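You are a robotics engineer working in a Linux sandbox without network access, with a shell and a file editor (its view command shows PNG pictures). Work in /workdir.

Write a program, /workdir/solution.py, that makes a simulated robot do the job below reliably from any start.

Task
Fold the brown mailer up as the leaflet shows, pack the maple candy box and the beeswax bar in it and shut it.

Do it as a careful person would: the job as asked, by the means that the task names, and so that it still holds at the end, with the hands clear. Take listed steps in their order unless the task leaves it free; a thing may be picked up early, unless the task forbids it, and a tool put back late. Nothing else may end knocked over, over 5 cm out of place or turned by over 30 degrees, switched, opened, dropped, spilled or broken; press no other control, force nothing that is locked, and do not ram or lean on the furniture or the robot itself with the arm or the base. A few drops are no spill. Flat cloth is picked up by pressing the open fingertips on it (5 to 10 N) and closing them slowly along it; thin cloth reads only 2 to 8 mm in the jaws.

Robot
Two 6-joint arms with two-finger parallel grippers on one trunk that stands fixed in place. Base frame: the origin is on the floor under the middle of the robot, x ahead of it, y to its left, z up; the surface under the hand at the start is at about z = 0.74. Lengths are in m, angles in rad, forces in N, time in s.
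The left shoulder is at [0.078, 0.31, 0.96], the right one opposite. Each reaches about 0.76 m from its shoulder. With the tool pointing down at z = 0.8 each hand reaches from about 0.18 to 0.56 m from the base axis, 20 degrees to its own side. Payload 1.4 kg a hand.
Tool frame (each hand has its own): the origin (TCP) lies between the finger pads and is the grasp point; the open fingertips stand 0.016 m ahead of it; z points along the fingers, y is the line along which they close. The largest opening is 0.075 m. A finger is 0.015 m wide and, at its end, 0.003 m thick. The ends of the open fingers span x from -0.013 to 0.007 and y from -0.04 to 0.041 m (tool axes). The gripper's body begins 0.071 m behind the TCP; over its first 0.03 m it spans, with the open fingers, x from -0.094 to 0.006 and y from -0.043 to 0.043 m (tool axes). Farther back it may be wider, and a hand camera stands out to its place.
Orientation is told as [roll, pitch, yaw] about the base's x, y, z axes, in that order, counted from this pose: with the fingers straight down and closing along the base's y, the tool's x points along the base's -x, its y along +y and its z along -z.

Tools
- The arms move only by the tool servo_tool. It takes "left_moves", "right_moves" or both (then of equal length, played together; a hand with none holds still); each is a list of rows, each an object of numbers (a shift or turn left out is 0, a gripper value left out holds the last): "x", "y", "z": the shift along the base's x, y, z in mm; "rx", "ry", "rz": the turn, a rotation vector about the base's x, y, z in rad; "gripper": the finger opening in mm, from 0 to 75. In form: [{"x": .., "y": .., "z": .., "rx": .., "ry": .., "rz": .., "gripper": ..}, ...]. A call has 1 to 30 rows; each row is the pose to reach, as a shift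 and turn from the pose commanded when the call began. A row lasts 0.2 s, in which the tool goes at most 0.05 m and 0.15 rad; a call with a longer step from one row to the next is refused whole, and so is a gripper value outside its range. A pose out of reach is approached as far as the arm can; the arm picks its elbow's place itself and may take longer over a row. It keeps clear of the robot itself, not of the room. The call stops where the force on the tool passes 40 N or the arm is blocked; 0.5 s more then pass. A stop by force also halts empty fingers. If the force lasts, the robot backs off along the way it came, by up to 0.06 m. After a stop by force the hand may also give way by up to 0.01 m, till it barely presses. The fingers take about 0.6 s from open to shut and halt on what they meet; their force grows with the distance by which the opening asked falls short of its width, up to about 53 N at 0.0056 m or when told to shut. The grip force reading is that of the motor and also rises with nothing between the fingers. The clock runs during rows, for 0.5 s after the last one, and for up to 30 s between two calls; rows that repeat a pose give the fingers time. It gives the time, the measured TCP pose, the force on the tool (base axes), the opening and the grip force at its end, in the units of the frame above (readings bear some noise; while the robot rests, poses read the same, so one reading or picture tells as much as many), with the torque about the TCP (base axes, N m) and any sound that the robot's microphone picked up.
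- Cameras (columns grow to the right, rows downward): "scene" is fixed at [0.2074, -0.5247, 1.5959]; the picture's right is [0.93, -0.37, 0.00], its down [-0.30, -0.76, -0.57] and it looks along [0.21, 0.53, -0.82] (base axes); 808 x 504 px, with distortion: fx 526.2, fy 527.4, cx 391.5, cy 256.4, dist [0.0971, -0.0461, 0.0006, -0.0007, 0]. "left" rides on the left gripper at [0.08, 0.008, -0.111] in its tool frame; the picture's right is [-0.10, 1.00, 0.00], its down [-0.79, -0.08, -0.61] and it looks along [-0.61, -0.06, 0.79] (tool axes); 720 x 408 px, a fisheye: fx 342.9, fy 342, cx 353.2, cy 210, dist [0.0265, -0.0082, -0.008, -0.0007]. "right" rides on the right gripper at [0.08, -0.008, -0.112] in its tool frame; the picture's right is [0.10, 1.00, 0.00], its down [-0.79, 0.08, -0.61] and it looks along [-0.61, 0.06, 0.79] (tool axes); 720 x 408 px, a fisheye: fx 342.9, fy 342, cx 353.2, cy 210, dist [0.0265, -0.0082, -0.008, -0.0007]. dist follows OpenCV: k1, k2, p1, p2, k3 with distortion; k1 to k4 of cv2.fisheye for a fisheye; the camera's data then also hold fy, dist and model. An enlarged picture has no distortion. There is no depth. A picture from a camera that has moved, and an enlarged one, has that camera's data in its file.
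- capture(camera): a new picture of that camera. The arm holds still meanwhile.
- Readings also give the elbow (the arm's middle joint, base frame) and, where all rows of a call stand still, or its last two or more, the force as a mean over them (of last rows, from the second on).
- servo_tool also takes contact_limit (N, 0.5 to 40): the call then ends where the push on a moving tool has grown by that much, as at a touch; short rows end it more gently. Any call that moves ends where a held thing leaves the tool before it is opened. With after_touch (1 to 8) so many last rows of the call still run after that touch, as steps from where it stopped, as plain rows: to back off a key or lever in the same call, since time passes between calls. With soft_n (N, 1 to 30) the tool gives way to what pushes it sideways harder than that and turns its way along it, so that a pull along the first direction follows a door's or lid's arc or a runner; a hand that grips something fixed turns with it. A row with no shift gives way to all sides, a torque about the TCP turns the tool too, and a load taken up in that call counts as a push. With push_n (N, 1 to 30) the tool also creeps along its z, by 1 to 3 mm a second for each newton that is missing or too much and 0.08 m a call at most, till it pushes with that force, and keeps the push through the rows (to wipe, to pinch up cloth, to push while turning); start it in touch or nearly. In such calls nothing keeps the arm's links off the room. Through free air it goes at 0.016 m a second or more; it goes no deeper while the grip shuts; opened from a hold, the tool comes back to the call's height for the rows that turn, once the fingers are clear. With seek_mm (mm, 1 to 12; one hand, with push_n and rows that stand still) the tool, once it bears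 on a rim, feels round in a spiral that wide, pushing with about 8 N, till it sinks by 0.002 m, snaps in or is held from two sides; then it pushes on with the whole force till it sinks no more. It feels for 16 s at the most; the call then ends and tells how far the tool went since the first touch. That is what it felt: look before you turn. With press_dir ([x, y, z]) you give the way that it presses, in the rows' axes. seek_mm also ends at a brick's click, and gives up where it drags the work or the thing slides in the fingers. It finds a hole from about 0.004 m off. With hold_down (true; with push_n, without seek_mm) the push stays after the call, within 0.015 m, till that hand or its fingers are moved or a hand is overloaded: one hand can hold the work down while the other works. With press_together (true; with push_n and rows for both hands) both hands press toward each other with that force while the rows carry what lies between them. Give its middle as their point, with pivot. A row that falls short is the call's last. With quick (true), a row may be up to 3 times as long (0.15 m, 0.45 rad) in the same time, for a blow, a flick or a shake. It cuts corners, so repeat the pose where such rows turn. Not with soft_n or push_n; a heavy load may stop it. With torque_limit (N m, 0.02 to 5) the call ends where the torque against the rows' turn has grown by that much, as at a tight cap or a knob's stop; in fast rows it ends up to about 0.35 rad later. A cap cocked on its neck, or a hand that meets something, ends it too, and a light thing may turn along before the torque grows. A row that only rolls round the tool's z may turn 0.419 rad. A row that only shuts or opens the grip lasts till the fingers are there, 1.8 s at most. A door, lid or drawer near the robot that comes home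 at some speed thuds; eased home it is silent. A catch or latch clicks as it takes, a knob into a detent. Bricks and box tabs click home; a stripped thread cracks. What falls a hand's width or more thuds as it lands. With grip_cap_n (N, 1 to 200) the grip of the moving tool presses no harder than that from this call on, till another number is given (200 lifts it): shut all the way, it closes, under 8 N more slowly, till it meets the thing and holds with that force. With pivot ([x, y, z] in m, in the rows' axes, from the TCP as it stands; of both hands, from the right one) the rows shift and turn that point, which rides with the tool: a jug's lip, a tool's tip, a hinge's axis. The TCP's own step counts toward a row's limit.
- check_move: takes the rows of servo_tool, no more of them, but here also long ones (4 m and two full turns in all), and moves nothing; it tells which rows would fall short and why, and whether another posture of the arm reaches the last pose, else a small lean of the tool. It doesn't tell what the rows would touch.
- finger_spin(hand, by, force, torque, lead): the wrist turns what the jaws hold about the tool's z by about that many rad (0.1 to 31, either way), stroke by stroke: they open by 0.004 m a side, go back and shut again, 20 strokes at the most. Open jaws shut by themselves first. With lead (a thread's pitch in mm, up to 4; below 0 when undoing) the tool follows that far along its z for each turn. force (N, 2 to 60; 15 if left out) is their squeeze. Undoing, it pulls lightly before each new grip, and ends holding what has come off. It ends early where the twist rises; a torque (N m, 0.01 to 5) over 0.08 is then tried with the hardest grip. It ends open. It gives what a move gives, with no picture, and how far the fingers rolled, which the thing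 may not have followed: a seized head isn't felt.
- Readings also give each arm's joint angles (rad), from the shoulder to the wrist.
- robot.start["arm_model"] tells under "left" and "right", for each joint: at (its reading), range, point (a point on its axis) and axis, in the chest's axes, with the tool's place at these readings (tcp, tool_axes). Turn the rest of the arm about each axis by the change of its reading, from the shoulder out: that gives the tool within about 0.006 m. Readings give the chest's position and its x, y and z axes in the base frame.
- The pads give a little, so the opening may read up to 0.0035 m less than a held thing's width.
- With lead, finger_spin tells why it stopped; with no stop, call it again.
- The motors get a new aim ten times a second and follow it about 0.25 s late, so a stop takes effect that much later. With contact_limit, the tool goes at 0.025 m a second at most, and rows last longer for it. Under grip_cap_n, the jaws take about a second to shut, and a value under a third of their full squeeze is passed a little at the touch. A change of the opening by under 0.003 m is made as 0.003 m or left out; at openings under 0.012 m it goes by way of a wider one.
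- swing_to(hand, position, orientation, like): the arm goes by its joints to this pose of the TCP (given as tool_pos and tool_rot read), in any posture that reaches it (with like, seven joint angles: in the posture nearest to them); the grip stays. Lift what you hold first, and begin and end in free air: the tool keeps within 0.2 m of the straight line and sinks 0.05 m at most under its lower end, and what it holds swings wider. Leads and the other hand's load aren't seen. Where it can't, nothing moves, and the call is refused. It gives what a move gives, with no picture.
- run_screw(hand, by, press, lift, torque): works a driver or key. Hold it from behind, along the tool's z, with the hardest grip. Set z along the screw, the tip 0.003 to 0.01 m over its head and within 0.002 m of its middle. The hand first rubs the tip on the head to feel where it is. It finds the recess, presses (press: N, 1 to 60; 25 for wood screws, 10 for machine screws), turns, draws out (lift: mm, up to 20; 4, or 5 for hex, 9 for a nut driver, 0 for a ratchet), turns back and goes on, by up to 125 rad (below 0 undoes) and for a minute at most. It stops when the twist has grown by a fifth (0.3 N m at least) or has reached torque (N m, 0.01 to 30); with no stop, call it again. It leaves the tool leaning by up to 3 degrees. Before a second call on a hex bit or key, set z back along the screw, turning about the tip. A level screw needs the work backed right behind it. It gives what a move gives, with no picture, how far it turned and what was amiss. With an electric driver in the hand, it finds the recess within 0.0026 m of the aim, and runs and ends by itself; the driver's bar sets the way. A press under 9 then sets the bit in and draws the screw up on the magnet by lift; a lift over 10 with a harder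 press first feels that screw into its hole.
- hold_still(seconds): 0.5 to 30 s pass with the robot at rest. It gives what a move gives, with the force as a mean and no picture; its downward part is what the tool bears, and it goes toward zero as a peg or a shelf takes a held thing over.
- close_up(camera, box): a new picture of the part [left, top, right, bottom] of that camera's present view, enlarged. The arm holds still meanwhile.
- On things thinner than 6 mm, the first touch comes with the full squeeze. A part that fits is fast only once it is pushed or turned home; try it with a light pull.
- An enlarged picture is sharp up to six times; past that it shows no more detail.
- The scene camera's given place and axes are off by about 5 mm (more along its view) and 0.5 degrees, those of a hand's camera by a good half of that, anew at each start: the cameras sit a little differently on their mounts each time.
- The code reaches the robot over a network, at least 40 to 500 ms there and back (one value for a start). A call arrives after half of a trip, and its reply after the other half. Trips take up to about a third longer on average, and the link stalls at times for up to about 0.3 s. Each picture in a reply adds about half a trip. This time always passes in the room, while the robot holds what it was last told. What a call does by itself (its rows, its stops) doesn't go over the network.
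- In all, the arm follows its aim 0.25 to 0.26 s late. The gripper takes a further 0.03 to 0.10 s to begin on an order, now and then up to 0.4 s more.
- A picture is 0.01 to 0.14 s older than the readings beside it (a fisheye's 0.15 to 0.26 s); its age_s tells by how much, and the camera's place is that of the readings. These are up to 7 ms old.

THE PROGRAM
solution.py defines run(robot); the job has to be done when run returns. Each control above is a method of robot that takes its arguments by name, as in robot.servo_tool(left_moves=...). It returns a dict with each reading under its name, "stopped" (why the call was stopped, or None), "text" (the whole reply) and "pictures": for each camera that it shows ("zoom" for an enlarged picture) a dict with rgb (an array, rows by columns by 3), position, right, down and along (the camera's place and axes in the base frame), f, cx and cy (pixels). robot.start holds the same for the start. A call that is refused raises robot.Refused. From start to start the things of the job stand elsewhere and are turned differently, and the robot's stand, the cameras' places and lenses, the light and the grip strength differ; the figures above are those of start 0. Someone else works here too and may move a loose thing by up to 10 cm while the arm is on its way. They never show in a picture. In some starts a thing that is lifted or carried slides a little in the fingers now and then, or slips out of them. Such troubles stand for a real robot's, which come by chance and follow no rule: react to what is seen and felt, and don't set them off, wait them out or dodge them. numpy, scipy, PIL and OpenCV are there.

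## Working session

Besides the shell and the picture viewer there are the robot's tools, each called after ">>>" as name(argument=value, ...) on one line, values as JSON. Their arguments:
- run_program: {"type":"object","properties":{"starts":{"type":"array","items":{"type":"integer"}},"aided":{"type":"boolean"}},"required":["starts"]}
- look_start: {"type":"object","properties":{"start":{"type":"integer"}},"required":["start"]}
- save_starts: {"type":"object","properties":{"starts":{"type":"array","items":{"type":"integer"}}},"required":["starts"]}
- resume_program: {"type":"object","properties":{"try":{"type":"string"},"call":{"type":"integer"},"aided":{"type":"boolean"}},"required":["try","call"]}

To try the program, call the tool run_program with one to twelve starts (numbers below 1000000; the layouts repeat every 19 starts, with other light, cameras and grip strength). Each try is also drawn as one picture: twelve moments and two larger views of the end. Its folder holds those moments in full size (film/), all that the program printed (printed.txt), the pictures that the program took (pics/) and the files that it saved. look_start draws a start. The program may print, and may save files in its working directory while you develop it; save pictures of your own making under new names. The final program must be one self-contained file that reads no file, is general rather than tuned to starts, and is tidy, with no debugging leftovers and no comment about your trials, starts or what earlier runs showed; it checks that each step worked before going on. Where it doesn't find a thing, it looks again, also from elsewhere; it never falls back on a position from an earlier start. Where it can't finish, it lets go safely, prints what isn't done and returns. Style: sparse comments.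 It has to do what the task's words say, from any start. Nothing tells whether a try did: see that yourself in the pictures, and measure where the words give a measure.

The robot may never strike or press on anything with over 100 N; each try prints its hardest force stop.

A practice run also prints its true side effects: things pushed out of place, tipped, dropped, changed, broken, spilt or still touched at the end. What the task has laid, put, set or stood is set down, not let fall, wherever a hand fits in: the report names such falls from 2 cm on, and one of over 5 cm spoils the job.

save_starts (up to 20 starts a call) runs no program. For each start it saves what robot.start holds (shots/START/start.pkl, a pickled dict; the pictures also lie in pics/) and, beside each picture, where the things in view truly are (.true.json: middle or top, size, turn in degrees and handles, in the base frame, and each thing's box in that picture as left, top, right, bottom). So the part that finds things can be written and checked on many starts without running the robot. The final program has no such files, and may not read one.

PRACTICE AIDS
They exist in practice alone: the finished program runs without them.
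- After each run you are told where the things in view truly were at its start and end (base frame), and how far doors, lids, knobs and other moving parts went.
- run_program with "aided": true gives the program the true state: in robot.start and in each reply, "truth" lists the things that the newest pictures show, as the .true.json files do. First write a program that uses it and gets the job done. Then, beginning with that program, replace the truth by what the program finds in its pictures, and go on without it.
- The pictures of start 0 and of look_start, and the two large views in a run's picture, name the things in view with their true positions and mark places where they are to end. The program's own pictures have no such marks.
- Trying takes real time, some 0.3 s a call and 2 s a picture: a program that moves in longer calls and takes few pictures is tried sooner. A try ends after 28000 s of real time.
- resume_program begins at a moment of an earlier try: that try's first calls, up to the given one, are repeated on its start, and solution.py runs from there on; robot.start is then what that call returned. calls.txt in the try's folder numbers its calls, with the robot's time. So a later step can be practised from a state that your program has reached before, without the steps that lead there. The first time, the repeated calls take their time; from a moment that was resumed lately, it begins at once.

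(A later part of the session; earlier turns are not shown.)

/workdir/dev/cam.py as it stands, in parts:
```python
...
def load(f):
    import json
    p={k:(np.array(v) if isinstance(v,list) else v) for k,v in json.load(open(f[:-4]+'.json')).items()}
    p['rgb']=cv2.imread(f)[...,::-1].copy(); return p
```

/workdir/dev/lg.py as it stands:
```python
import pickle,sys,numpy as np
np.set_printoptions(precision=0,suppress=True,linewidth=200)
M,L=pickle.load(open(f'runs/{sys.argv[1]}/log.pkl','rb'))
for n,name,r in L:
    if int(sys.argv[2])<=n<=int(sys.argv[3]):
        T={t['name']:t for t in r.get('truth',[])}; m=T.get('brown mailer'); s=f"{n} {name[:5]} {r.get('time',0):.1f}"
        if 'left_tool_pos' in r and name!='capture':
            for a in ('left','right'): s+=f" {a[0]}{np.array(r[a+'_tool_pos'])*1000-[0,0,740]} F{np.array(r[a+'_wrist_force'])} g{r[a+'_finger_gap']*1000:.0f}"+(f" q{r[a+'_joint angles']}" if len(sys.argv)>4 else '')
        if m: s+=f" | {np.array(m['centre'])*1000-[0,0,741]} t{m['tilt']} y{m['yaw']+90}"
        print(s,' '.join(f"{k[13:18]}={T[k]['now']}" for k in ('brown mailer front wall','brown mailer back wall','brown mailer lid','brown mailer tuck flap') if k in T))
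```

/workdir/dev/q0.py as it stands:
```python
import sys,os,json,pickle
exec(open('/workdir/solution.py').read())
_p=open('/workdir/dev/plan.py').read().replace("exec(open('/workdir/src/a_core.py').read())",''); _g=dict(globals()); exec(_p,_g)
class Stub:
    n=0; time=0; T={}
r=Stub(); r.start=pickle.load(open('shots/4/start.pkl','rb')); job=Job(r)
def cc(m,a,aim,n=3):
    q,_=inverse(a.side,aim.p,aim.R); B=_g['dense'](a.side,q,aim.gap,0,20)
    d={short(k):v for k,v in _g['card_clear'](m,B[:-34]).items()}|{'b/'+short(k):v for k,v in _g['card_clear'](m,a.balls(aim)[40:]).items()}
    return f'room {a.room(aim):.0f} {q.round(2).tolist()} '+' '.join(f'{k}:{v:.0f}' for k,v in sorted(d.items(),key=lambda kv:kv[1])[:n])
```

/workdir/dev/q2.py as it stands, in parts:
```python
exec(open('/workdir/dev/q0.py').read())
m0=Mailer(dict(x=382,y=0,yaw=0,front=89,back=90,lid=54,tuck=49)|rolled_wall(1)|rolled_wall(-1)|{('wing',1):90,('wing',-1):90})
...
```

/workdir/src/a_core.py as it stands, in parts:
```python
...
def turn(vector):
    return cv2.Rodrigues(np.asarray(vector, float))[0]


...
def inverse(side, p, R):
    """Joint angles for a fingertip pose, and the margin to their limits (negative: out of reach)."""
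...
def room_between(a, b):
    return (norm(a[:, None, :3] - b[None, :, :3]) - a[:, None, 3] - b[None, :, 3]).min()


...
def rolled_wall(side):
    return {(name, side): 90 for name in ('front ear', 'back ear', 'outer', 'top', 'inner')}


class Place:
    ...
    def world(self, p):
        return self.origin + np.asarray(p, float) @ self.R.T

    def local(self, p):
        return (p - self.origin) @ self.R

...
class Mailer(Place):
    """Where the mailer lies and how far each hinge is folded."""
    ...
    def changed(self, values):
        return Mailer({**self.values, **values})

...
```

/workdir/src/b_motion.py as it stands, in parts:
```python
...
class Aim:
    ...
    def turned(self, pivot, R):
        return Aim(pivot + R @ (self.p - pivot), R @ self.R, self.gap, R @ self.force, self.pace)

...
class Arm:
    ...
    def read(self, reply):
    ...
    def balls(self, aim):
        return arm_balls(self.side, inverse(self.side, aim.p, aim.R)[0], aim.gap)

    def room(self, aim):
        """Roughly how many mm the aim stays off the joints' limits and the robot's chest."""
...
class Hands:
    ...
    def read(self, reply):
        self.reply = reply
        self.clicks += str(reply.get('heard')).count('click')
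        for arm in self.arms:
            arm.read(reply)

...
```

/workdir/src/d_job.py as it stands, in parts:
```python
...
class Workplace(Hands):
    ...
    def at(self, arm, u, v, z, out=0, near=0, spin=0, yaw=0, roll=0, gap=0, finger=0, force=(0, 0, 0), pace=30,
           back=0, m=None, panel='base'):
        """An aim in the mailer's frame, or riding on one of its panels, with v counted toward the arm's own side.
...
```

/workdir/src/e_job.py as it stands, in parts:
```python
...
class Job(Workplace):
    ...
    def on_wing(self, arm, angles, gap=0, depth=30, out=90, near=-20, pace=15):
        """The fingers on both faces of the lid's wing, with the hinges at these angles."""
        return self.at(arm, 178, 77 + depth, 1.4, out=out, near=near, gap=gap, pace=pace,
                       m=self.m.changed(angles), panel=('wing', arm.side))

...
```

```bash
cd /workdir && sed -n '/= parkB/,/RETRY fold_front 1/p' runs/098_start40/printed.txt | cut -c1-190; echo; sed -n '/= packB/,/RETRY crease_wing 1/p' runs/098_start39/printed.txt | cut -c1-190 | head -40; echo; sed -n '/= parkB/,/= back/p' runs/098_start42/printed.txt | cut -c1-190
```

```text
 65   107s = parkB    | 301,-56,0,24d,t0 Lt=0
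 68   120s moved      | 302,17,1,-21d,t0 
   saw back 0 0 [ 0.   0.1 -0.3] 
 77   146s hold       l [174.5  30.1   3.6] e[-3.5  0.1 -1.4] F[-2.8  2.3 26.9] g69 | 302,17,1,-21d,t0 
 78   149s touch      r [182.8 130.4  -0.4] e[ 1.7 -0.9 -0.4] F[1.8 4.  1.5] g60 | 302,17,1,-21d,t0 
 79   152s lift       r [182.5 101.9  47.7] e[ 1.5  0.9 -1.2] F[-2.3  7.   6.2] g60 | 302,17,1,-21d,t0 Rw=62
   saw back 1 0 [ 0.1  0.4 -0.3] 
 90   185s hold       l [-27.9  37.3   3.9] e[-2.9 -0.7 -1.1] F[-0.4 -0.3 27.2] g55 | 302,17,0,-21d,t0 Rw=30
 91   189s pinch      r [179.5  95.7  24.4] e[ 1.5  0.3 -0.7] F[-0.7  1.2  1.1] g2 | 302,17,0,-21d,t0 Rw=51
 92   195s down       r [ 31.2 106.6 119.4] e[2.1 0.4 2.4] F[ 1.5  7.5 19. ] g2 | 301,16,0,-22d,t0 back=114 lid=-24 Rw=-12
100   217s held       r [  6.9 103.2  97.4] e[-0.3 -2.8  3.6] F[-1.8 -0.1  8.8] g2 | 301,20,1,-21d,t0 back=147? lid=-57 Lbe=-28 Rbe=-28 Rw=-16
   saw back 2 184 [ 0.1 -0.2  0.2] 
108   230s = back     | 303,16,0,-22d,t0 back=82 lid=-31 Lbe=-13 Rbe=-13 Rw=-1
111   248s moved      | 374,8,1,-9d,t0 back=62 Lbe=-11 Rbe=-11 Rw=-4
   saw front 3 156 [0.1 0.7 0.5] 
119   272s moved      | 382,0,1,2d,t0 back=64?
   saw front 4 352 [ 0.5 -0.   0.3] 
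128   294s hold       l [-74.   26.4   8.1] e[ 4.  -3.6  3.1] F[ 0.   0.9 15.8] g20 | 382,0,1,2d,t0 
130   300s take wing  r [124.4 100.7 108.4] e[ 2.4 -0.9  1.8] F[ 3.4  0.  -0.8] g2 | 383,1,1,3d,t0 Rw=34
131   307s up         r [-36.2 108.1 195.5] e[ 8.6  6.5 -2. ] F[ 4.2 -1.  -1. ] g2 | 366,-5,37,0d,t42 front=41 back=87 lid=-41 Lo=2
   saw front 5 256 [-0.1  0.9 -0.1] 
   RETRY tip_forward 1
142   337s moved      | 384,-2,1,-1d,t0 front=15? back=73? lid=-29? Lo=-0 Rw=4
   saw front 6 96 [ 0.3  0.1 -0.2] 
151   360s hold       l [-73.6  26.1   7. ] e[ 4.4 -3.9  2. ] F[ 0.5 -0.5 19.2] g20 | 382,-2,13,-1d,t14 lid=-1? Lo=2 Ro=2
153   366s take wing  r [106.1 101.4 118.2] e[ 2.  -0.2  1.7] F[ 2.9 -0.4 -0.2] g0 | 383,-2,13,-1d,t14 front=14 back=77 lid=-29 Rw=7
   TROUBLE the fingers missed the wing
   saw front 7 48 [ 0.5  0.3 -0.4] 
   RETRY tip_forward 2
166   398s moved      | 378,2,1,1d,t0 Lo=0 Ro=-0
   saw front 8 156 [0.1 0.5 0.1] 
175   422s hold       l [-76.2  27.1   3.5] e[ 1.8 -2.9 -1.5] F[ 0.3  1.1 22.7] g20 | 376,1,14,1d,t14 lid=-1? Lo=2 Ro=2
177   428s take wing  r [ 95.7 101.8 120.8] e[1.  0.2 0.7] F[ 2.6 -0.3 -0.3] g0 | 376,2,13,1d,t14 back=80 lid=-29
   TROUBLE the fingers missed the wing
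   saw front 9 60 [-0.1  0.7  0.5] 
   TROUBLE the fingers missed the wing
   saw front 10 500 [-0.4  0.6  0.5] 
   RETRY fold_front 1

303   764s = packB    | 391,-3,0,-1d,t0 Lt=90
305   773s pinch      l [ 54.4 109.6 124.8] e[-1.  -0.4 -2.6] F[0.2 0.6 4.1] g2 | 391,-3,1,-1d,t0 Lw=2
   saw wings 15 0 [-0.3 -0.7 -0.5] 
314   795s = wings    | 390,-3,0,-1d,t0 Lw=48 Rw=48
316   804s hold       r [-25.1  82.7  71.1] e[2.9 0.2 1.1] F[ 0.2 -0.4 17.8] g20 | 390,-3,0,-1d,t0 
319   819s held       l [ 44.4  35.  125.8] e[-0.5  1.   0.2] F[-2.1  1.6  0.1] g25 | 391,-4,7,-1d,t4 Lo=93? Lw=146 Rt=95 Ri=86
   saw wingL 16 0 [-0.3 -0.  -0.8] 
327   830s = wingL    | 390,-5,1,-1d,t0 Lo=90 Lw=87
329   839s hold       l [-31.2  80.5  69. ] e[-3.2 -2.  -1. ] F[ 0.1  0.6 18.1] g20 | 390,-5,1,-1d,t0 
332   853s held       r [ 42.2  34.8 127.4] e[-1.1  0.8  1.9] F[-2.3  1.1  1. ] g25 | 390,-5,0,-1d,t0 Rw=153
   saw wingR 17 0 [-0.5 -0.3 -0.7] 
340   865s = wingR    | 390,-5,0,-1d,t0 Rw=91
342   874s hold       l [-29.4  80.8  69. ] e[-1.4 -1.7 -1. ] F[ 0.2  0.7 21.4] g20 | 390,-5,0,-1d,t0 
344   880s pinch      r [ 55.8   6.7 195.7] e[ 0.1  1.7 -3.7] F[0.3 1.1 1.4] g2 | 390,-5,1,-1d,t0 
346   893s held       r [117.1   7.5 132.9] e[1.6 2.5 6.8] F[-3.   1.4  3.4] g2 | 390,-5,0,-1d,t0 back=85 lid=-49 tuck=128
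   saw tuck 18 0 [-0.2 -0.7 -0.9] 
355   909s = tuck     | 390,-5,0,-1d,t0 back=90? lid=-13? tuck=76?
357   917s hold       l [-28.7  79.   69.3] e[-0.7 -3.5 -0.7] F[-0.3  0.2 17.5] g20 | 390,-5,0,-1d,t0 
360   928s 42 128     r [  5.5  -0.6 114.4] e[10.4 -0.6  9.1] F[ 2.3 -0.9  2. ] g39 | 388,-6,0,-3d,t0 lid=26 tuck=136
361   930s 69 119     r [ 13.1  -1.9 108. ] e[33.3 -1.9 34.5] F[ 4.3  2.1 10.3] g47 | 387,-7,1,-3d,t0 tuck=141
363   942s held       r [ 3.7 -3.9 89. ] e[47.1 -3.9 23.1] F[ 0.1  0.5 17.8] g75 | 387,-7,0,-3d,t0 lid=18 tuck=85
   saw shut 19 0 [-0.6 -0.1 -0.7] 
   RETRY shut_lid 1
373   962s hold       r [-27.2  83.4  70.6] e[0.8 0.9 0.6] F[-0.4  1.3 16.2] g20 | 351,-12,0,-16d,t0 lid=4 tuck=78
   tight left room -4@2 arms 230@2 [-0.09, 0.74, 1.53, 1.23, 2.73, 2.06]
   TROUBLE the left arm cannot reach
   saw shut 20 0 [-0.9  0.1 -0.8] 
   RETRY crease_wing 1

 65   114s = parkB    | 419,20,0,18d,t0 
   !! 67 ['stopped in row 24 (right hand): the force on the tool passed its limit at 40 N (the readings are from after the stop); the commanded pose is now the measured one']
   TROUBLE stopped in row 24 (right hand): the force on the tool passed its limit at 40 N (the readings are from after the stop); the commanded pose is now the measured one
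   saw back 0 0 [ 0.3 -0.6  0.6] 
   RETRY fold_back 1
 81   162s moved      | 391,2,1,5d,t0 Rt=0
   saw back 1 0 [0.7 0.2 0.1] 
 89   190s moved      | 371,11,1,-2d,t0 
   saw back 2 0 [0.1 0.6 0.5] 
 97   216s moved      | 349,2,1,-14d,t0 
   saw back 3 0 [0.4 0.6 0.4] 
105   241s moved      | 333,15,1,-17d,t0 
   saw back 4 0 [ 0.7 -0.1  0.3] 
114   268s hold       l [175.9  29.9   2.7] e[-2.1 -0.1 -2.3] F[ 0.8  1.1 26.2] g69 | 333,15,1,-17d,t0 
115   271s touch      r [181.4 130.4   0.3] e[ 0.4 -1.1  0.4] F[ 1.6  4.4 -0.9] g61 | 333,15,1,-17d,t0 
116   275s lift       r [181.3 104.2  46.7] e[ 0.3  3.1 -2. ] F[-1.   6.8  4.9] g61 | 333,15,1,-17d,t0 Rw=60
   saw back 5 0 [0.5 0.8 0.3] 
127   308s hold       l [-28.5  37.6   1.8] e[-3.5 -0.4 -3.2] F[ 1.1  0.5 27.2] g55 | 333,14,0,-17d,t0 Rw=30
128   311s pinch      r [179.7  95.5  24.1] e[ 1.7  0.  -1. ] F[ 2.3 -0.5  1.4] g2 | 333,14,0,-17d,t0 Rw=51
129   317s down       r [ 35.8 106.5 123.6] e[6.8 0.2 6.6] F[ 0.7  8.3 14.9] g2 | 332,14,0,-18d,t0 back=109 lid=-18 Rw=-13
137   339s held       r [  6.5 106.   97.4] e[-0.6 -0.   3.6] F[-0.3  0.6  7.6] g2 | 331,15,1,-17d,t0 back=148? lid=-58 Lbe=-30 Rbe=-30 Rw=-16
   saw back 6 180 [ 0.1 -0.2  0.4] 
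145   352s = back     | 335,14,0,-18d,t0 back=82? lid=-31 Lbe=-14 Rbe=-14 Rw=-1
```

```bash
cd /workdir && for d in runs/098_* runs/095_*; do sed -n '/= back/,/= front/p' $d/printed.txt | grep -E " hold | up | low " | head -4 | cut -c10-130 | sed "s/^/${d:14}/" | grep -v "l \[[ 12][0-9]\.\|l \[ [12]"; done; grep -h -A0 "moved" runs/098_*/printed.txt | wc -l
```

```text
38s hold       l [-72.6  25.6   8.1] e[ 5.4 -4.4  3.1] F[-0.6  0.9 16.2] g20 | 388,1,1,2d,t0 
38s up         r [-60.6 110.6 180. ] e[ 7.4  9.  -3.6] F[ 2.9  2.9 -1.9] g2 | 364,-11,36,-6d,t39 front=39 back=91 lid=-34 L
38s low        r [-121.    45.5    3. ] e[-0.9  0.5  0.9] F[-1.6  1.7  4.4] g0 | 398,20,0,-4d,t0 
39s hold       l [-79.7  22.7   6.7] e[-1.7 -7.3  1.7] F[-0.2  0.7 14.8] g20 | 387,-1,1,2d,t0 
39s up         r [-59.2 110.9 183.2] e[ 6.9  9.3 -1.7] F[ 2.4  2.6 -1.3] g2 | 362,-14,37,-6d,t40 front=40 back=89 lid=-35 L
39s low        r [-123.2   47.     2.7] e[-3.1  2.  -0. ] F[-2.2  2.2  5.1] g0 | 398,12,0,-4d,t0 
40s hold       l [-74.   26.4   8.1] e[ 4.  -3.6  3.1] F[ 0.   0.9 15.8] g20 | 382,0,1,2d,t0 
40s up         r [-36.2 108.1 195.5] e[ 8.6  6.5 -2. ] F[ 4.2 -1.  -1. ] g2 | 366,-5,37,0d,t42 front=41 back=87 lid=-41 Lo=
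40s hold       l [-73.6  26.1   7. ] e[ 4.4 -3.9  2. ] F[ 0.5 -0.5 19.2] g20 | 382,-2,13,-1d,t14 lid=-1? Lo=2 Ro=2
40s hold       l [-76.2  27.1   3.5] e[ 1.8 -2.9 -1.5] F[ 0.3  1.1 22.7] g20 | 376,1,14,1d,t14 lid=-1? Lo=2 Ro=2
41s hold       l [-75.   24.3   7.5] e[ 3.  -5.7  2.5] F[-0.2  0.2 15.3] g20 | 392,-4,1,-3d,t0 
41s up         r [-63.1 109.4 179. ] e[ 5.9  7.8 -3.1] F[ 2.   2.1 -0.8] g2 | 364,-13,38,-10d,t43 front=43 back=87 lid=-35 
41s low        r [-121.5   43.5    4. ] e[-1.4 -1.5 -1.2] F[-1.4  0.2  1. ] g0 | 402,10,0,-9d,t0 
42s hold       l [-74.6  24.9   7.1] e[ 3.4 -5.1  2.1] F[ 0.3  0.6 15.2] g20 | 409,3,1,-3d,t0 
42s up         r [-60.5 109.9 182.9] e[ 6.2  8.4 -0.8] F[ 1.8  3.  -1.8] g2 | 381,-5,39,-11d,t43 front=42 back=85 lid=-35 L
42s low        r [-122.1   46.7    2.5] e[-2.   1.7 -2.3] F[-0.7  0.   1.4] g0 | 423,16,0,-9d,t0 
43s hold       l [-75.7  25.8   7.9] e[ 2.3 -4.2  2.9] F[-0.8  0.  15. ] g20 | 385,0,1,1d,t0 
43s up         r [-62.1 110.8 181.6] e[ 5.8  9.2 -2.2] F[ 1.5  3.1 -0.9] g2 | 358,-13,36,-8d,t39 front=39 back=88 lid=-33 L
43s low        r [-122.7   46.     3. ] e[-2.6  1.   0.7] F[-2.8  2.5  4.1] g0 | 396,14,0,-5d,t0 
44s hold       l [-73.4  26.2   7.3] e[ 4.6 -3.8  2.3] F[ 0.1 -0.1 15.2] g20 | 388,-3,0,-4d,t0 
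44s up         r [-60.4 110.2 181. ] e[ 6.9  8.6 -2.7] F[ 1.8  1.6 -0.2] g2 | 360,-12,37,-12d,t41 front=41 back=88 lid=-35 
44s low        r [-121.7   46.5    2.2] e[-1.6  1.5 -1. ] F[-0.5  0.7  1.1] g0 | 403,10,0,-10d,t0 
45s hold       l [-73.7  29.3   5.7] e[ 4.3 -0.7  0.7] F[-0.5  0.2 16.1] g20 | 398,3,1,-4d,t0 
45s up         r [-60.9 110.7 180.8] e[ 6.5  9.1 -3. ] F[ 3.   1.6 -0.5] g2 | 371,-9,35,-13d,t38 front=38 back=91 lid=-34 L
45s low        r [-122.3   46.4   -0.1] e[-2.2  1.4 -1.4] F[-1.3  1.   0.7] g0 | 407,16,0,-10d,t0 
46s hold       l [-72.9  26.6   8. ] e[ 5.1 -3.4  3. ] F[ 0.1  0.8 16.4] g20 | 372,-5,0,-1d,t0 
46s up         r [-58.1 109.3 186.9] e[ 5.3  7.7 -0.2] F[ 2.6  2.4 -1.1] g2 | 345,-13,38,-8d,t42 front=42 back=84 lid=-34 L
46s low        r [-122.2   49.2    3.1] e[-2.1  4.2 -0.7] F[-1.8  2.4  3.2] g0 | 380,9,0,-6d,t0 
47s hold       l [-73.1  26.2   7.6] e[ 4.9 -3.8  2.6] F[-1.5 -0.3 15.3] g20 | 380,-4,0,1d,t0 
47s up         r [-38.3 106.4 197.5] e[7.2 4.9 0.2] F[ 2.5  2.3 -1.8] g2 | 356,-11,41,-3d,t47 front=47 back=76 lid=-40 Lo=3
47s low        r [-121.3   45.9    5.6] e[-1.2  0.9 -0.4] F[-1.9  0.7  0.7] g0 | 398,1,0,-1d,t0 
15s hold       l [-78.3  22.6   7.2] e[-0.3 -7.4  2.2] F[-0.7  0.  16.2] g20 | 388,4,1,2d,t0 
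15s up         r [-59.1 111.3 179.6] e[ 7.8  9.7 -4.7] F[ 2.8  3.4 -1. ] g2 | 361,-10,36,-7d,t40 front=40 back=88 lid=-34 L
15s low        r [-120.5   46.3    2.4] e[-0.4  1.3 -1. ] F[-2.   0.8 -0.3] g0 | 400,17,0,-6d,t0 
18s hold       l [-77.   26.7   6.8] e[ 1.  -3.3  1.8] F[ 0.6  0.9 15.4] g20 | 393,-7,1,2d,t0 
18s up         r [-35.4 105.4 200.7] e[7.1 3.8 1.1] F[ 2.9  0.8 -1.3] g2 | 369,-11,43,-1d,t51 front=51 back=70 lid=-39 Lo=3
18s low        r [-121.4   46.     6.3] e[-1.5  1.  -1.8] F[-1.9  0.4  0.1] g0 | 410,0,0,1d,t0 
23s hold       l [-74.6  24.3   7.2] e[ 3.4 -5.7  2.2] F[-0.8  0.  14.7] g20 | 383,4,0,3d,t0 
23s up         r [-61.4 110.1 181.9] e[ 6.6  8.5 -2.3] F[ 2.5  1.4 -0.8] g2 | 358,-8,37,-5d,t41 front=41 back=88 lid=-34 Lo
23s low        r [-121.8   48.1    2.2] e[-1.6  3.1 -1.7] F[-1.4  1.2  0. ] g0 | 395,20,0,-4d,t0 
28s hold       l [-72.8  27.1   6.8] e[ 5.2 -2.9  1.8] F[-0.3 -0.1 16.2] g20 | 382,-4,1,2d,t0 
28s up         r [-37.  104.6 201.4] e[6.5 3.  2.6] F[ 3.   0.8 -2. ] g2 | 357,-9,43,-1d,t51 front=51 back=71 lid=-40 Lo=3
28s low        r [-120.8   46.6    7. ] e[-0.8  1.6 -0.9] F[-1.8  0.3  1.4] g0 | 399,1,0,0d,t0 
33s hold       l [-74.6  25.5   8.1] e[ 3.4 -4.5  3.1] F[-0.9  0.2 14.9] g20 | 387,-5,1,2d,t0 
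33s up         r [-60.6 109.7 180.9] e[ 6.8  8.2 -4. ] F[ 1.3  2.9 -0.6] g2 | 361,-18,37,-6d,t41 front=41 back=87 lid=-32 L
33s low        r [-122.8   47.     3.1] e[-2.7  2.  -0.3] F[-2.4  2.   3.9] g0 | 400,10,0,-5d,t0 
36s hold       l [-75.6  22.9   7.1] e[ 2.4 -7.1  2.1] F[-0.7  0.8 16.7] g20 | 387,4,1,3d,t0 
36s up         r [-37.5 107.2 198.3] e[7.3 5.6 0.5] F[ 3.1  2.2 -1.9] g2 | 362,-2,41,-1d,t48 front=48 back=74 lid=-40 Lo=3
36s low        r [-121.5   45.6    4.5] e[-1.4  0.6 -1.2] F[-1.5  1.4  0.7] g0 | 402,12,0,1d,t0 
107
```

```bash
cd /workdir && python3 dev/lg.py 098_start42 65 69; python3 dev/lg.py 098_start40 126 132; sed -n 1,12p runs/098_start40/printed.txt | cut -c1-150; sed -n 1,8p runs/098_start39/printed.txt | cut -c1-150; sed -n 1,8p runs/098_start42/printed.txt | cut -c1-150; ls runs/098_start40/film runs/098_start42/film runs/098_start39/film
```

```text
65 servo 114.0 l[462. 416.  67.] F[-1.  0. -1.] g75 r[ 468. -414.   66.] F[-1.  0. -2.] g75 | [419.  20.   0.] t0 y18.0 back =-0.0 lid=-0.0 tuck =-0.0
66 servo 119.5 l[370. 161.  43.] F[0. 1. 1.] g0 r[ 513. -112.   50.] F[ 1. -0.  1.] g0 | [419.  20.   0.] t0 y18.0 back =-0.0 lid=-0.0 tuck =-0.0
67 servo 125.2 l[374. 158.  16.] F[0. 2. 3.] g0 r[ 374. -152.   21.] F[-1.  0.  1.] g0 | [409.  14.   1.] t0 y13.0 back =-0.0 lid=0.0 tuck =0.0
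68 servo 126.8 l[374. 154.  20.] F[-0. -0.  2.] g12 r[ 378. -152.   23.] F[-2. -1.  1.] g12 | [409.  15.   1.] t0 y13.0 back =-0.0 lid=0.0 tuck =0.0
69 servo 129.2 l[373. 192.  94.] F[ 0. -0. -1.] g12 r[ 378. -152.   23.] F[-2.  0.  1.] g12 | [409.  15.   1.] t0 y13.0 back =-0.0 lid=0.0 tuck =0.0
126 servo 287.7 l[416. 202. 150.] F[-2. -1.  0.] g75 r[ 383. -215.  126.] F[ 1.  0. -0.] g75 | [382.   0.   1.] t0 y2.0 
127 servo 290.9 l[293.  51.  39.] F[ 1.  0. -0.] g20 r[ 384. -216.  126.] F[ 2. -0. -1.] g75 | [382.   0.   1.] t0 y2.0 front=0.0 back =64.4
128 servo 293.7 l[298.  35.  14.] F[ 0.  1. 16.] g20 r[ 384. -216.  126.] F[ 2. -1.  0.] g75 | [382.   0.   1.] t0 y2.0 front=-0.0 back =64.4
129 servo 297.2 l[298.  35.  14.] F[-0.  1. 15.] g20 r[ 522. -164.   95.] F[-4.  1.  0.] g60 | [382.   0.   1.] t0 y2.0 front=-0.0 back =64.4
130 servo 300.0 l[298.  35.  14.] F[-1.  1. 15.] g20 r[ 512. -106.  118.] F[ 3.  0. -1.] g2 | [383.   1.   1.] t0 y3.0 front=0.3 back =64.2 lid=-31.5 tuck =0.1
131 servo 306.9 l[298.  35.  14.] F[-1.  0. 16.] g20 r[ 346. -119.  204.] F[ 4.  1. -1.] g2 | [366.  -5.  37.] t42 y0.0 front=41.2 back =86.8 lid=-40.6 tuck =0.1
132 servo 308.9 l[298.  35.  14.] F[-0. -0. 15.] g20 r[ 429. -120.  172.] F[-2. -1.  0.] g2 | [379.  -5.  13.] t13 y0.0 front=13.5 back =84.0 lid=-29.5 tuck =0.1
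blank [304.  -48.   24.  302.9 -57.2  23.2] 322
cal 22 0.72 0.53
gauge [301.  -56.    1.3  -0.9  -0.6]
far 608.0 [np.float64(1.3), np.float64(1.6)]
 47    67s = cal      | 301,-56,0,24d,t0 
   item maple err 1.4 near 15 out 0 at [444.8 214.8] off [-0.4 -0.8] 0
 51    78s grip       l [232.4 195.    6.1] e[-0.4  1.   1.1] F[-0.9  0.1  0.3] g53 | 301,-56,0,24d,t0 
 56    88s = parkC    | 301,-56,0,24d,t0 Lt=-3?
   item beesw err 2.1 near 15 out 0 at [ 404.9 -352.8] off [ 0.8 -1.8] 0
 60    98s grip       r [-28.4 309.    3.7] e[-0.1  0.  -1.3] F[0.6 0.1 0.5] g40 | 301,-56,0,24d,t0 
 65   107s = parkB    | 301,-56,0,24d,t0 Lt=0
 68   120s moved      | 302,17,1,-21d,t0 
blank [344.    4.  -20.  338.6   7.1 -16.3] 342
cal 23 0.75 0.55
gauge [337.   -4.   -2.4   1.8   0.6]
far 636.0 [np.float64(2.9), np.float64(1.2)]
 50    66s = cal      | 337,-4,0,-17d,t0 
   item maple err 3.9 near 0 out -5 at [373.3 293.3] off [-0.2 -3. ] -1
   item maple err 1.0 near 15 out 0 at [375.4 294.7] off [ 1.9 -1.6] 0
 59    85s grip       l [-49.1 292.3   4.7] e[-0.4  0.5 -0.3] F[-0.1  0.6  2.1] g53 | 337,-4,0,-17d,t0 
blank [432.   16.   16.  401.7  20.3  17.6] 301
cal 23 0.68 0.52
gauge [419.   20.  -13.2  -1.9  -0.5]
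far 708.0 [np.float64(1.9), np.float64(1.2)]
 47    70s = cal      | 419,20,0,18d,t0 
   item maple err 1.3 near 15 out 0 at [530.5 256.6] off [-0.5 -0.4] 0
 51    82s grip       l [186.6 185.6   3.2] e[-0.7  0.6 -1.8] F[0.3 0.1 1.2] g53 | 419,20,0,18d,t0 
 56    92s = parkC    | 419,20,0,18d,t0 
runs/098_start39/film:
00_0s.png
01_40s.png
02_88s.png
03_144s.png
04_202s.png
05_299s.png
06_414s.png
07_590s.png
08_819s.png
09_960s.png
10_1124s.png
11_1254s.png

runs/098_start40/film:
00_0s.png
01_39s.png
02_85s.png
03_112s.png
04_167s.png
05_247s.png
06_354s.png
07_503s.png
08_702s.png
09_823s.png
10_967s.png
11_1082s.png

runs/098_start42/film:
00_0s.png
01_40s.png
02_87s.png
03_111s.png
04_162s.png
05_237s.png
06_339s.png
07_485s.png
08_682s.png
09_808s.png
10_948s.png
11_1091s.png
```

```bash
cd /workdir && for d in runs/098_* runs/095_*; do echo -n "${d:14}: "; sed -n '/= parkB/,/= front/p' $d/printed.txt | grep -E "moved|= parkB|= back" | sed -E 's/.*s (= )?([a-zA-Z]+) +\| ([-0-9]+),([-0-9]+),[-0-9]+,([-0-9]+)d.*/\2(\3,\4,\5)/; s/moved//' | tr '\n' ' '; grep -h -E "^far|^gauge" $d/printed.txt | cut -c1-40 | sed 's/\[np.*//' | tr '\n' ' '; echo; done
cat > /tmp/w.py <<'E'
import pickle,glob,re
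for d in sorted(glob.glob('runs/09[58]_*')):
    L=pickle.load(open(d+'/looks.pkl','rb')); s=d[14:]
    for a,b in zip(L,L[1:]):
        if a['step'] in('wingL','wingR','tuck'):
            s+=' '+a['step']+':'+','.join(f"{a['truth'][k]:.0f}{b['before'][k]-a['truth'][k]:+.1f}" for k in (('wing',1),('wing',-1)))
    print(s)
E
python3 /tmp/w.py
```

```text
38: parkB(299,-36,-9) (339,17,-18) back(339,18,-19) (383,0,-8) (388,1,2) gauge [299.  -36.   -5.1   2.1   0.2] far 656.0  
39: parkB(337,-4,-17) (324,15,-18) back(324,16,-19) (382,5,-10) (387,-1,2) gauge [337.   -4.   -2.4   1.8   0.6] far 636.0  
40: parkB(301,-56,24) (302,17,-21) back(303,16,-22) (374,8,-9) (382,0,2) (384,-2,-1) (378,2,1) (393,-2,0) (386,-2,2) (390,0,0) (385,0,0) (390,-2,1) (388,-1,1) (385,-1,0) (387,-1,1) (386,-1,1) gauge [301.  -56.    1.3  -0.9  -0.6] far 608.0  
41: parkB(364,88,24) (339,-9,-11) (336,11,-13) back(338,19,-15) (391,-4,-3) gauge [364.   88.    0.2   1.3   0.6] far 720.0  
42: parkB(419,20,18) (391,2,5) (371,11,-2) (349,2,-14) (333,15,-17) back(335,14,-18) (409,3,-3) gauge [419.   20.  -13.2  -1.9  -0.5] far 708.0  
43: parkB(343,100,-7) (323,0,-17) back(322,0,-17) (372,4,-11) (385,0,1) gauge [343.  100.   -2.8   1.6  -0. ] far 648.0  
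44: parkB(441,98,-4) (312,-7,-12) (324,10,-19) back(326,11,-20) (388,-2,-4) gauge [441.   98.    6.4   3.6   0.3] far 772.0  
45: parkB(423,83,-16) (330,6,-13) back(330,6,-14) (398,3,-4) gauge [423.   83.   -0.5   0.3  -0.1] far 756.0  
46: parkB(282,-75,14) (291,11,-20) back(287,9,-20) (403,4,-3) (372,-5,-1) gauge [282.  -75.    2.6   2.   -0.5] far 596.0  
47: parkB(265,17,1) (239,3,-3) (273,-4,-8) (287,9,-17) back(287,6,-17) (365,14,-12) (380,-4,1) gauge [265.   17.    4.3   0.8   0.3] far 592.0  
15: parkB(373,7,26) (360,6,11) (370,8,-3) (337,9,-8) (335,11,-18) back(335,11,-19) (377,9,-12) (388,4,2) gauge [373.    7.   -4.3  -3.3  -0. ] far 688.0  
18: parkB(243,-47,-30) (302,21,-16) (294,2,-17) back(287,2,-18) (378,9,-9) (393,-7,2) gauge [243.  -47.   -5.3   2.9   0.6] far 592.0  
23: parkB(419,20,18) (316,14,-10) (324,16,-18) back(322,16,-19) (371,12,-10) (383,4,3) gauge [419.   20.    0.9  -5.6  -0.4] far 720.0  
28: parkB(265,17,1) (242,1,-3) (283,-3,-11) (285,11,-18) back(282,9,-18) (371,11,-10) (381,-4,2) gauge [265.   17.    4.5   2.2   0.2] far 592.0  
33: parkB(370,-143,-12) (323,25,-19) (331,-1,-17) back(329,3,-19) (377,2,-11) (387,-5,2) gauge [ 370.  -143.    -4.6    4.1   -0. far 712.0  
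36: parkB(255,2,-23) (302,21,-17) back(303,20,-18) (379,10,-8) (387,4,3) gauge [255.    2.   -3.5  -3.4  -0.1] far 592.0  
15 wingL:88+1.2,48+0.2 wingR:88+0.7,91+0.5 tuck:88+1.1,91+1.1
18 wingL:91+1.0,48+0.1 wingR:91+0.5,92-2.1 tuck:91+1.3,92-0.9
23 wingL:91+1.0,49-0.0 wingR:91+0.9,91-0.0 tuck:91+1.0,91+1.0
28 wingL:87+1.5,47-0.1 wingR:87+1.6,92+0.2 tuck:87+1.8,92+0.4
33 wingL:86+1.0,48-0.0 wingR:86+1.0,90-0.3 tuck:86+1.7,90+0.6
36 wingL:90+1.1,47-0.2 wingR:90+1.1,92-0.2 tuck:90+1.7,92+0.2
38 wingL:91+1.0,49-0.0 wingR:90+0.9,89+0.3 tuck:90+1.4,89+0.6
39 wingL:87+1.4,48+0.3 wingR:87+1.9,91+0.2 tuck:87+2.2,91+0.7
40
41 wingL:92+0.7,50+0.4 wingR:92-0.0,91+0.5 tuck:92+0.6,91+1.2
42 wingL:90+1.0,48+0.1 wingR:90+1.0,92+0.2 tuck:90+1.3,92+0.7
43 wingL:92+0.9,48+0.4 wingR:92+0.7,90-0.3 tuck:92+1.1,90+0.4
44 wingL:89+0.8,48+0.1 wingR:89+1.0,90-0.3 tuck:89+1.2,90+0.3
45 wingL:91+1.3,47+0.2 wingR:91+1.5,92-0.0 tuck:91+1.3,92+0.1
46 wingL:90+0.6,48+0.2 wingR:90+0.2,92+0.0 tuck:90+1.0,92+0.8
47 wingL:90+0.1,49+0.0 wingR:90+0.1,92-0.5 tuck:90+0.8,92+0.3
```

```bash
cd /workdir && sed -n '/= parkB/,/hold/p' runs/098_start47/printed.txt | cut -c1-150; n=$(grep -m1 "= parkB" runs/098_start47/printed.txt | cut -c1-3); python3 dev/lg.py 098_start47 $n $((n+3));  python3 dev/lg.py 098_start47 $((n+9)) $((n+11)); cat dev/dry.py | head -60
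```

```text
 65    97s = parkB    | 265,17,0,1d,t0 
 67   108s moved      | 239,3,1,-3d,t0 
   saw back 0 0 [-0.9  0.4 -0.1] 
 75   130s moved      | 273,-4,1,-8d,t0 
   saw back 1 0 [-1.1  0.3 -0.3] 
 83   150s moved      | 287,9,1,-17d,t0 
   saw back 2 0 [-0.1  0.3 -0.5] 
 92   173s hold       l [177.5  31.9   3.2] e[-0.5  1.9 -1.8] F[ 0.2  1.1 25.9] g72 | 287,9,1,-17d,t0 
65 servo 96.6 l[448. 413.  64.] F[ 0.  0. -0.] g75 r[ 448. -413.   63.] F[-0. -0. -1.] g75 | [265.  17.   0.] t0 y1.0 lid=0.0494692428018441
66 servo 101.8 l[282. 173.  52.] F[0. 1. 1.] g0 r[ 307. -131.   43.] F[ 0. -0.  0.] g0 | [265.  17.   0.] t0 y1.0 back =-0.0
67 servo 107.5 l[369. 144.  60.] F[ 0. -0.  1.] g0 r[ 287. -143.   54.] F[ 0. -1.  0.] g0 | [239.   3.   1.] t0 y-3.0 back =-0.0
68 servo 111.3 l[338. 150. 292.] F[ 2.  0. -1.] g75 r[ 301. -115.  294.] F[-1. -2. -2.] g75 | [239.   3.   1.] t0 y-3.0 back =-0.0
74 servo 123.8 l[264. 154.  53.] F[ 1.  0. -1.] g0 r[ 307. -121.   44.] F[-0. -1.  1.] g0 | [239.   3.   1.] t0 y-3.0 back =-0.0 lid=0.0
75 servo 129.6 l[378. 147.  64.] F[-1. -0. -0.] g0 r[ 342. -131.   54.] F[ 0. -0. -0.] g0 | [273.  -4.   1.] t0 y-8.0 back =0.0 lid=0.047050312083207875
76 servo 133.3 l[340. 148. 293.] F[-1.  1. -1.] g75 r[ 300. -116.  296.] F[ 0. -0. -1.] g75 | [273.  -4.   1.] t0 y-8.0 back =0.0
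# dry run of solution.py (dev build): kinematic room, arm-arm room and card room.  S=start when not resumed
import sys,os,json
exec(open('/workdir/solution.py').read())
_p=open('/workdir/dev/plan.py').read().replace("exec(open('/workdir/src/a_core.py').read())",''); _g=dict(globals()); exec(_p,_g)
ACC={}; IMS=[]; DRAW=sys.argv[1:]; LIM=float(os.environ.get('LIM',-2))
_at=Workplace.at
def at(self,*a,**k):
    x=_at(self,*a,**k); x.m=k.get('m') if isinstance(k.get('m'),Mailer) else None; return x
Workplace.at=at
def move(self,paths,**kw):
    for i in range(max(map(len,paths.values()))):
        goals={a:p[min(i,len(p)-1)] for a,p in paths.items()}
        n=int(max(a.aim.steps_to(g,25,.2) for a,g in goals.items()))+1
        for t in np.arange(1,n+1)/n:
            cur={a:a.aim.toward(goals[a],t) if a in goals else a.aim for a in self.arms}
            for a,g in goals.items():
                c=cur[a]; q,mg=inverse(a.side,c.p,c.R); B=_g['dense'](a.side,q,c.gap,0,20); m=getattr(g,'m',None) or self.m; self.shown=m
                d={'far':590-(lambda b:(b[:,0]+b[:,3])[b[:,2]<1000].max(initial=0))(a.balls(c)),'room':a.room(c)-28,'sing':(min(q[4],np.pi-q[4])-.3)*100,'arms':room_between(a.balls(c),self.other(a).balls(cur[self.other(a)]))-22,'table':(B[:,2]-B[:,3]).min()-740}
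                if t==1 or not getattr(g,'m',None): d|={short(k):v for k,v in _g['card_clear'](m,B[:-34]).items()}|{'body/'+short(k):v-5 for k,v in _g['card_clear'](m,a.balls(c)[40:]).items()}
                if 'pa' not in self.step: d|={'item':min(room_between(a.balls(c),it.balls()) for it in self.items)-10}
                for k,v in d.items():
                    k=a.name[0]+':'+k
                    if v<ACC.get(k,(1e9,))[0]: ACC[k]=(v,i)
        for a,g in goals.items(): a.aim=g; a.p,a.R,a.gap=g.p,g.R,max(g.gap,{'C':54,'B':40}.get(self.step[-1],2))
Job.move=move; Job.settle=lambda s,a:None; Job.wait=lambda s,t:None; Job.view=lambda s,a:None
dev_look=keep=lambda *a:None
def measure(b,h,*a): return b.changed(h),0
NUDGED=set()
def find_item(item,view,floor=0):
    if floor:
        bad=item not in NUDGED; return 1,Place(*job.m.world([-5*bad+2,job.berth(item)-15*bad*np.sign(job.berth(item)),0])[:2],job.m.yaw+10*bad)
    return 1,item.place
_n=Job.nudge; Job.nudge=lambda s,i:(NUDGED.add(i),_n(s,i))
dev_item=lambda *a:None
def say(j,tag,arm=None,finger=0):
    bad=[f'{k} {v:.0f}@{i}' for k,(v,i) in sorted(ACC.items(),key=lambda kv:kv[1]) if v<LIM]
    if bad: print(f'{j.step:6s}{tag:10s}',', '.join(bad[:5]),inverse(arm.side,arm.aim.p,arm.aim.R)[0].round(2).tolist() if arm and any('room' in b or 'sing' in b for b in bad) else '')
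    ACC.clear()
    if j.step+':'+tag in DRAW: IMS.extend(_g['view'](getattr(j,'shown',j.m),[a.balls(a.aim) for a in j.arms],az,el,(400,330),.7) for az,el in ((180,10),(270,5),(180,89)))
class Stub:
    n=0; time=0; T={}
    def __getattr__(s,k): return lambda **kw:{}
if RESUME: job=restored(Stub()); steps=todo(job)
else:
    S=os.environ.get('S','4'); r=Stub(); r.start=pickle.load(open(f'shots/{S}/start.pkl','rb')); job=Job(r); T={}
    for cam in('scene','left','right'):
        d=json.load(open(f'shots/{S}/pics/000_{cam}.true.json')); T|={t['name']:t for t in (d if isinstance(d,list) else d.get('things',d))}
    t=T['brown mailer']; job.m=Mailer(dict(x=t['centre'][0]*1000,y=t['centre'][1]*1000,yaw=t['yaw']+90)); job.far=job.m['x']+325; job.bare=(GRID[...,0]>job.m['x']-170)&(abs(GRID[...,1])<510)
    for it in job.items: t=T[it.name]; it.place=Place(t['centre'][0]*1000,t['centre'][1]*1000,t['yaw'])
    for a in job.arms: a.aim=job.at(a,*SEARCH[0],gap=75,m=ROOM)
    steps=todo(job)[1:]; job.seen=job.m
job.reply={"text":""}
for job.step,step_ in steps:
    t0=time.time()
    try: step_[2](0)
    except Trouble as e: print(job.step,'TROUBLE',e)
    say(job,'end')
if IMS: _g['sheet'](IMS)
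if os.environ.get('RESHUT'):
    job.seen=job.m=job.m.changed({'lid':54,'tuck':49}); job.step='reshut'; job.shut_lid(1); say(job,'end')
```

```bash
cd /workdir && for r in 095 098; do for s in l r; do echo $r $s $(cat runs/${r}_*/printed.txt | grep -E "hold +$s \[-[23][0-9]\.[0-9]? +[78][0-9]" | sed -E 's/.*\[ *-?[0-9.]+ +([0-9.]+) +([0-9.]+) *\] e.*/\1/' | sort -n | tr '\n' ' '); done; done
cat > dev/q3.py <<'E'
exec(open('/workdir/dev/q0.py').read())
m0=Mailer(dict(x=382,y=0,yaw=0,front=89,back=90,lid=2,tuck=0)|rolled_wall(1)|rolled_wall(-1)|{('wing',1):155,('wing',-1):155})
for x,y,yaw in ((370,-8,-4),(394,8,4),(370,8,4),(394,-8,-4)):
  for arm in job.arms:
    for v in (140,24):
        m=m0.changed(dict(x=x,y=y,yaw=yaw)); a=job.at(arm,178,v,0,out=90,near=-22,gap=24,finger=1,panel='lid',m=m); print(x,yaw,arm.name,v,cc(m,arm,a,6))
arm=job.right; wing=('wing',-1)
for x,y,yaw in ((373,-8,-4),(397,8,4),(373,8,4)):
  for back in (62,76):
    for tilt,db in ((55,15),(65,5)):
        job.m=m=Mailer(dict(x=x,y=y,yaw=yaw,back=back,lid=-30))
        angles = {'back': back+db, 'lid': -30 - 0.4 * tilt, wing: 35}
        a=job.on_wing(arm, angles).turned(m.world([-54, 0, 1.4]), turn(-m.R[:, 1] * np.radians(tilt)))
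        h=job.at(job.left,-78,30,5,out=48,spin=90,yaw=22,gap=20)
        B=m.changed(angles).balls(); piv=m.world([-54,0,1.4]); B[:,:3]=piv+(B[:,:3]-piv)@turn(-m.R[:, 1] * np.radians(tilt)).T
        print(x,yaw,back,tilt,m.local(a.p),round(arm.room(a)),inverse(-1,a.p,a.R)[0],'arms',round(room_between(arm.balls(a),job.left.balls(h))),'box-holder',round(room_between(B,job.left.balls(h)[16:])))
E
python3 dev/q3.py
```

```text
095 l 81.1 81.5 81.7 81.7 82.1 82.3 82.5 82.8 82.9 83. 83.6 83.9
095 r 79.2 79.6 80.3 80.6 80.6 81.4 82. 82. 82.2 82.7 83.
098 l 79. 79.2 80.5 80.8 81.3 81.3 81.6 81.8 82. 82.2 82.3 82.4 82.4 82.4 82.4 82.5 82.5 82.6 82.7 82.7 82.8 83. 83.1 83.2 83.2 83.3 83.3 83.7 84.5
098 r 80.1 81.5 81.6 81.7 81.7 82.1 82.2 82.3 82.4 82.7 82.8 82.9 83. 83. 83.1 83.1 83.4
370 -4 left 140 room 69 [-0.05, 0.55, 1.84, 0.77, 2.76, 1.62] Lw:72 lid:72 tuck:80 Lt:94 Lo:94 back:97
370 -4 left 24 room 89 [-0.36, 0.49, 2.0, 0.01, 2.66, 0.91] b/tuck:-5 lid:-0 tuck:-0 Lw:0 b/lid:3 b/Lw:3
370 -4 right 140 room 71 [-0.01, 0.38, 2.11, 0.46, 0.39, -1.41] Rw:72 lid:72 tuck:80 Rt:94 Ro:94 back:97
370 -4 right 24 room 103 [0.33, 0.4, 2.19, -0.23, 0.55, -0.75] b/tuck:-5 lid:-0 tuck:-0 Rw:0 b/lid:3 b/Rw:3
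394 4 left 140 room 71 [0.01, 0.45, 2.0, 0.5, 2.75, 1.41] Lw:72 lid:72 tuck:80 Lt:94 Lo:94 back:97
394 4 left 24 room 100 [-0.31, 0.46, 2.08, -0.15, 2.6, 0.78] b/tuck:-5 lid:-0 tuck:-0 Lw:0 b/lid:3 b/Lw:3
394 4 right 140 room 70 [0.05, 0.63, 1.71, 0.83, 0.38, -1.63] Rw:72 lid:72 tuck:80 Rt:94 Ro:94 back:97
394 4 right 24 room 87 [0.34, 0.56, 1.88, 0.1, 0.47, -0.95] b/tuck:-5 lid:-0 tuck:-0 Rw:0 b/lid:3 b/Rw:3
370 4 left 140 room 71 [0.01, 0.38, 2.11, 0.46, 2.75, 1.41] Lw:72 lid:72 tuck:80 Lt:94 Lo:94 back:97
370 4 left 24 room 103 [-0.33, 0.4, 2.19, -0.23, 2.59, 0.75] b/tuck:-5 lid:-0 tuck:-0 Lw:0 b/lid:3 b/Lw:3
370 4 right 140 room 70 [0.05, 0.55, 1.84, 0.77, 0.38, -1.62] Rw:72 lid:72 tuck:80 Rt:94 Ro:94 back:97
370 4 right 24 room 89 [0.36, 0.49, 2.0, 0.01, 0.48, -0.91] b/tuck:-5 lid:-0 tuck:-0 Rw:0 b/lid:3 b/Rw:3
394 -4 left 140 room 69 [-0.05, 0.63, 1.71, 0.83, 2.76, 1.63] Lw:72 lid:72 tuck:80 Lt:94 Lo:94 back:97
394 -4 left 24 room 86 [-0.34, 0.56, 1.88, 0.1, 2.67, 0.95] b/tuck:-5 lid:-0 tuck:-0 Lw:0 b/lid:3 b/Lw:3
394 -4 right 140 room 71 [-0.01, 0.45, 2.0, 0.5, 0.39, -1.41] Rw:72 lid:72 tuck:80 Rt:94 Ro:94 back:97
394 -4 right 24 room 101 [0.31, 0.46, 2.08, -0.15, 0.54, -0.78] b/tuck:-5 lid:-0 tuck:-0 Rw:0 b/lid:3 b/Rw:3
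373 -4 62 55 [ -40.6 -101.6  199.7] 38 [ 0.4 -0.5  2.7 -0.1  1.  -0.1] arms 147 box-holder 9
373 -4 62 65 [ -52.5 -101.6  209.4] 38 [ 0.4 -0.5  2.6 -0.   1.  -0.1] arms 148 box-holder 11
373 -4 76 55 [ -65.8 -101.6  184.7] 13 [ 0.5 -0.6  3.  -0.5  1.2 -0.2] arms 132 box-holder -6
373 -4 76 65 [ -77.9 -101.6  195.5] 0 [ 0.5 -0.7  2.9 -0.2  1.2 -0.1] arms 134 box-holder -1
397 4 62 55 [ -40.6 -101.6  199.7] 91 [ 0.3 -0.2  2.5 -0.1  0.9 -0.3] arms 147 box-holder 9
397 4 62 65 [ -52.5 -101.6  209.4] 84 [ 0.3 -0.2  2.5  0.   0.9 -0.2] arms 148 box-holder 11
397 4 76 55 [ -65.8 -101.6  184.7] 47 [ 0.3 -0.3  2.8 -0.6  0.9 -0.3] arms 132 box-holder -6
397 4 76 65 [ -77.9 -101.6  195.5] 56 [ 0.3 -0.4  2.8 -0.4  0.9 -0.3] arms 134 box-holder 1
373 4 62 55 [ -40.6 -101.6  199.7] 68 [ 0.3 -0.3  2.6 -0.1  0.9 -0.2] arms 147 box-holder 9
373 4 62 65 [ -52.5 -101.6  209.4] 63 [ 0.3 -0.3  2.5  0.   0.9 -0.2] arms 148 box-holder 11
373 4 76 55 [ -65.8 -101.6  184.7] 33 [ 0.4 -0.4  2.9 -0.5  1.  -0.3] arms 132 box-holder -6
373 4 76 65 [ -77.9 -101.6  195.5] 32 [ 0.4 -0.5  2.8 -0.3  1.  -0.2] arms 134 box-holder 1
```

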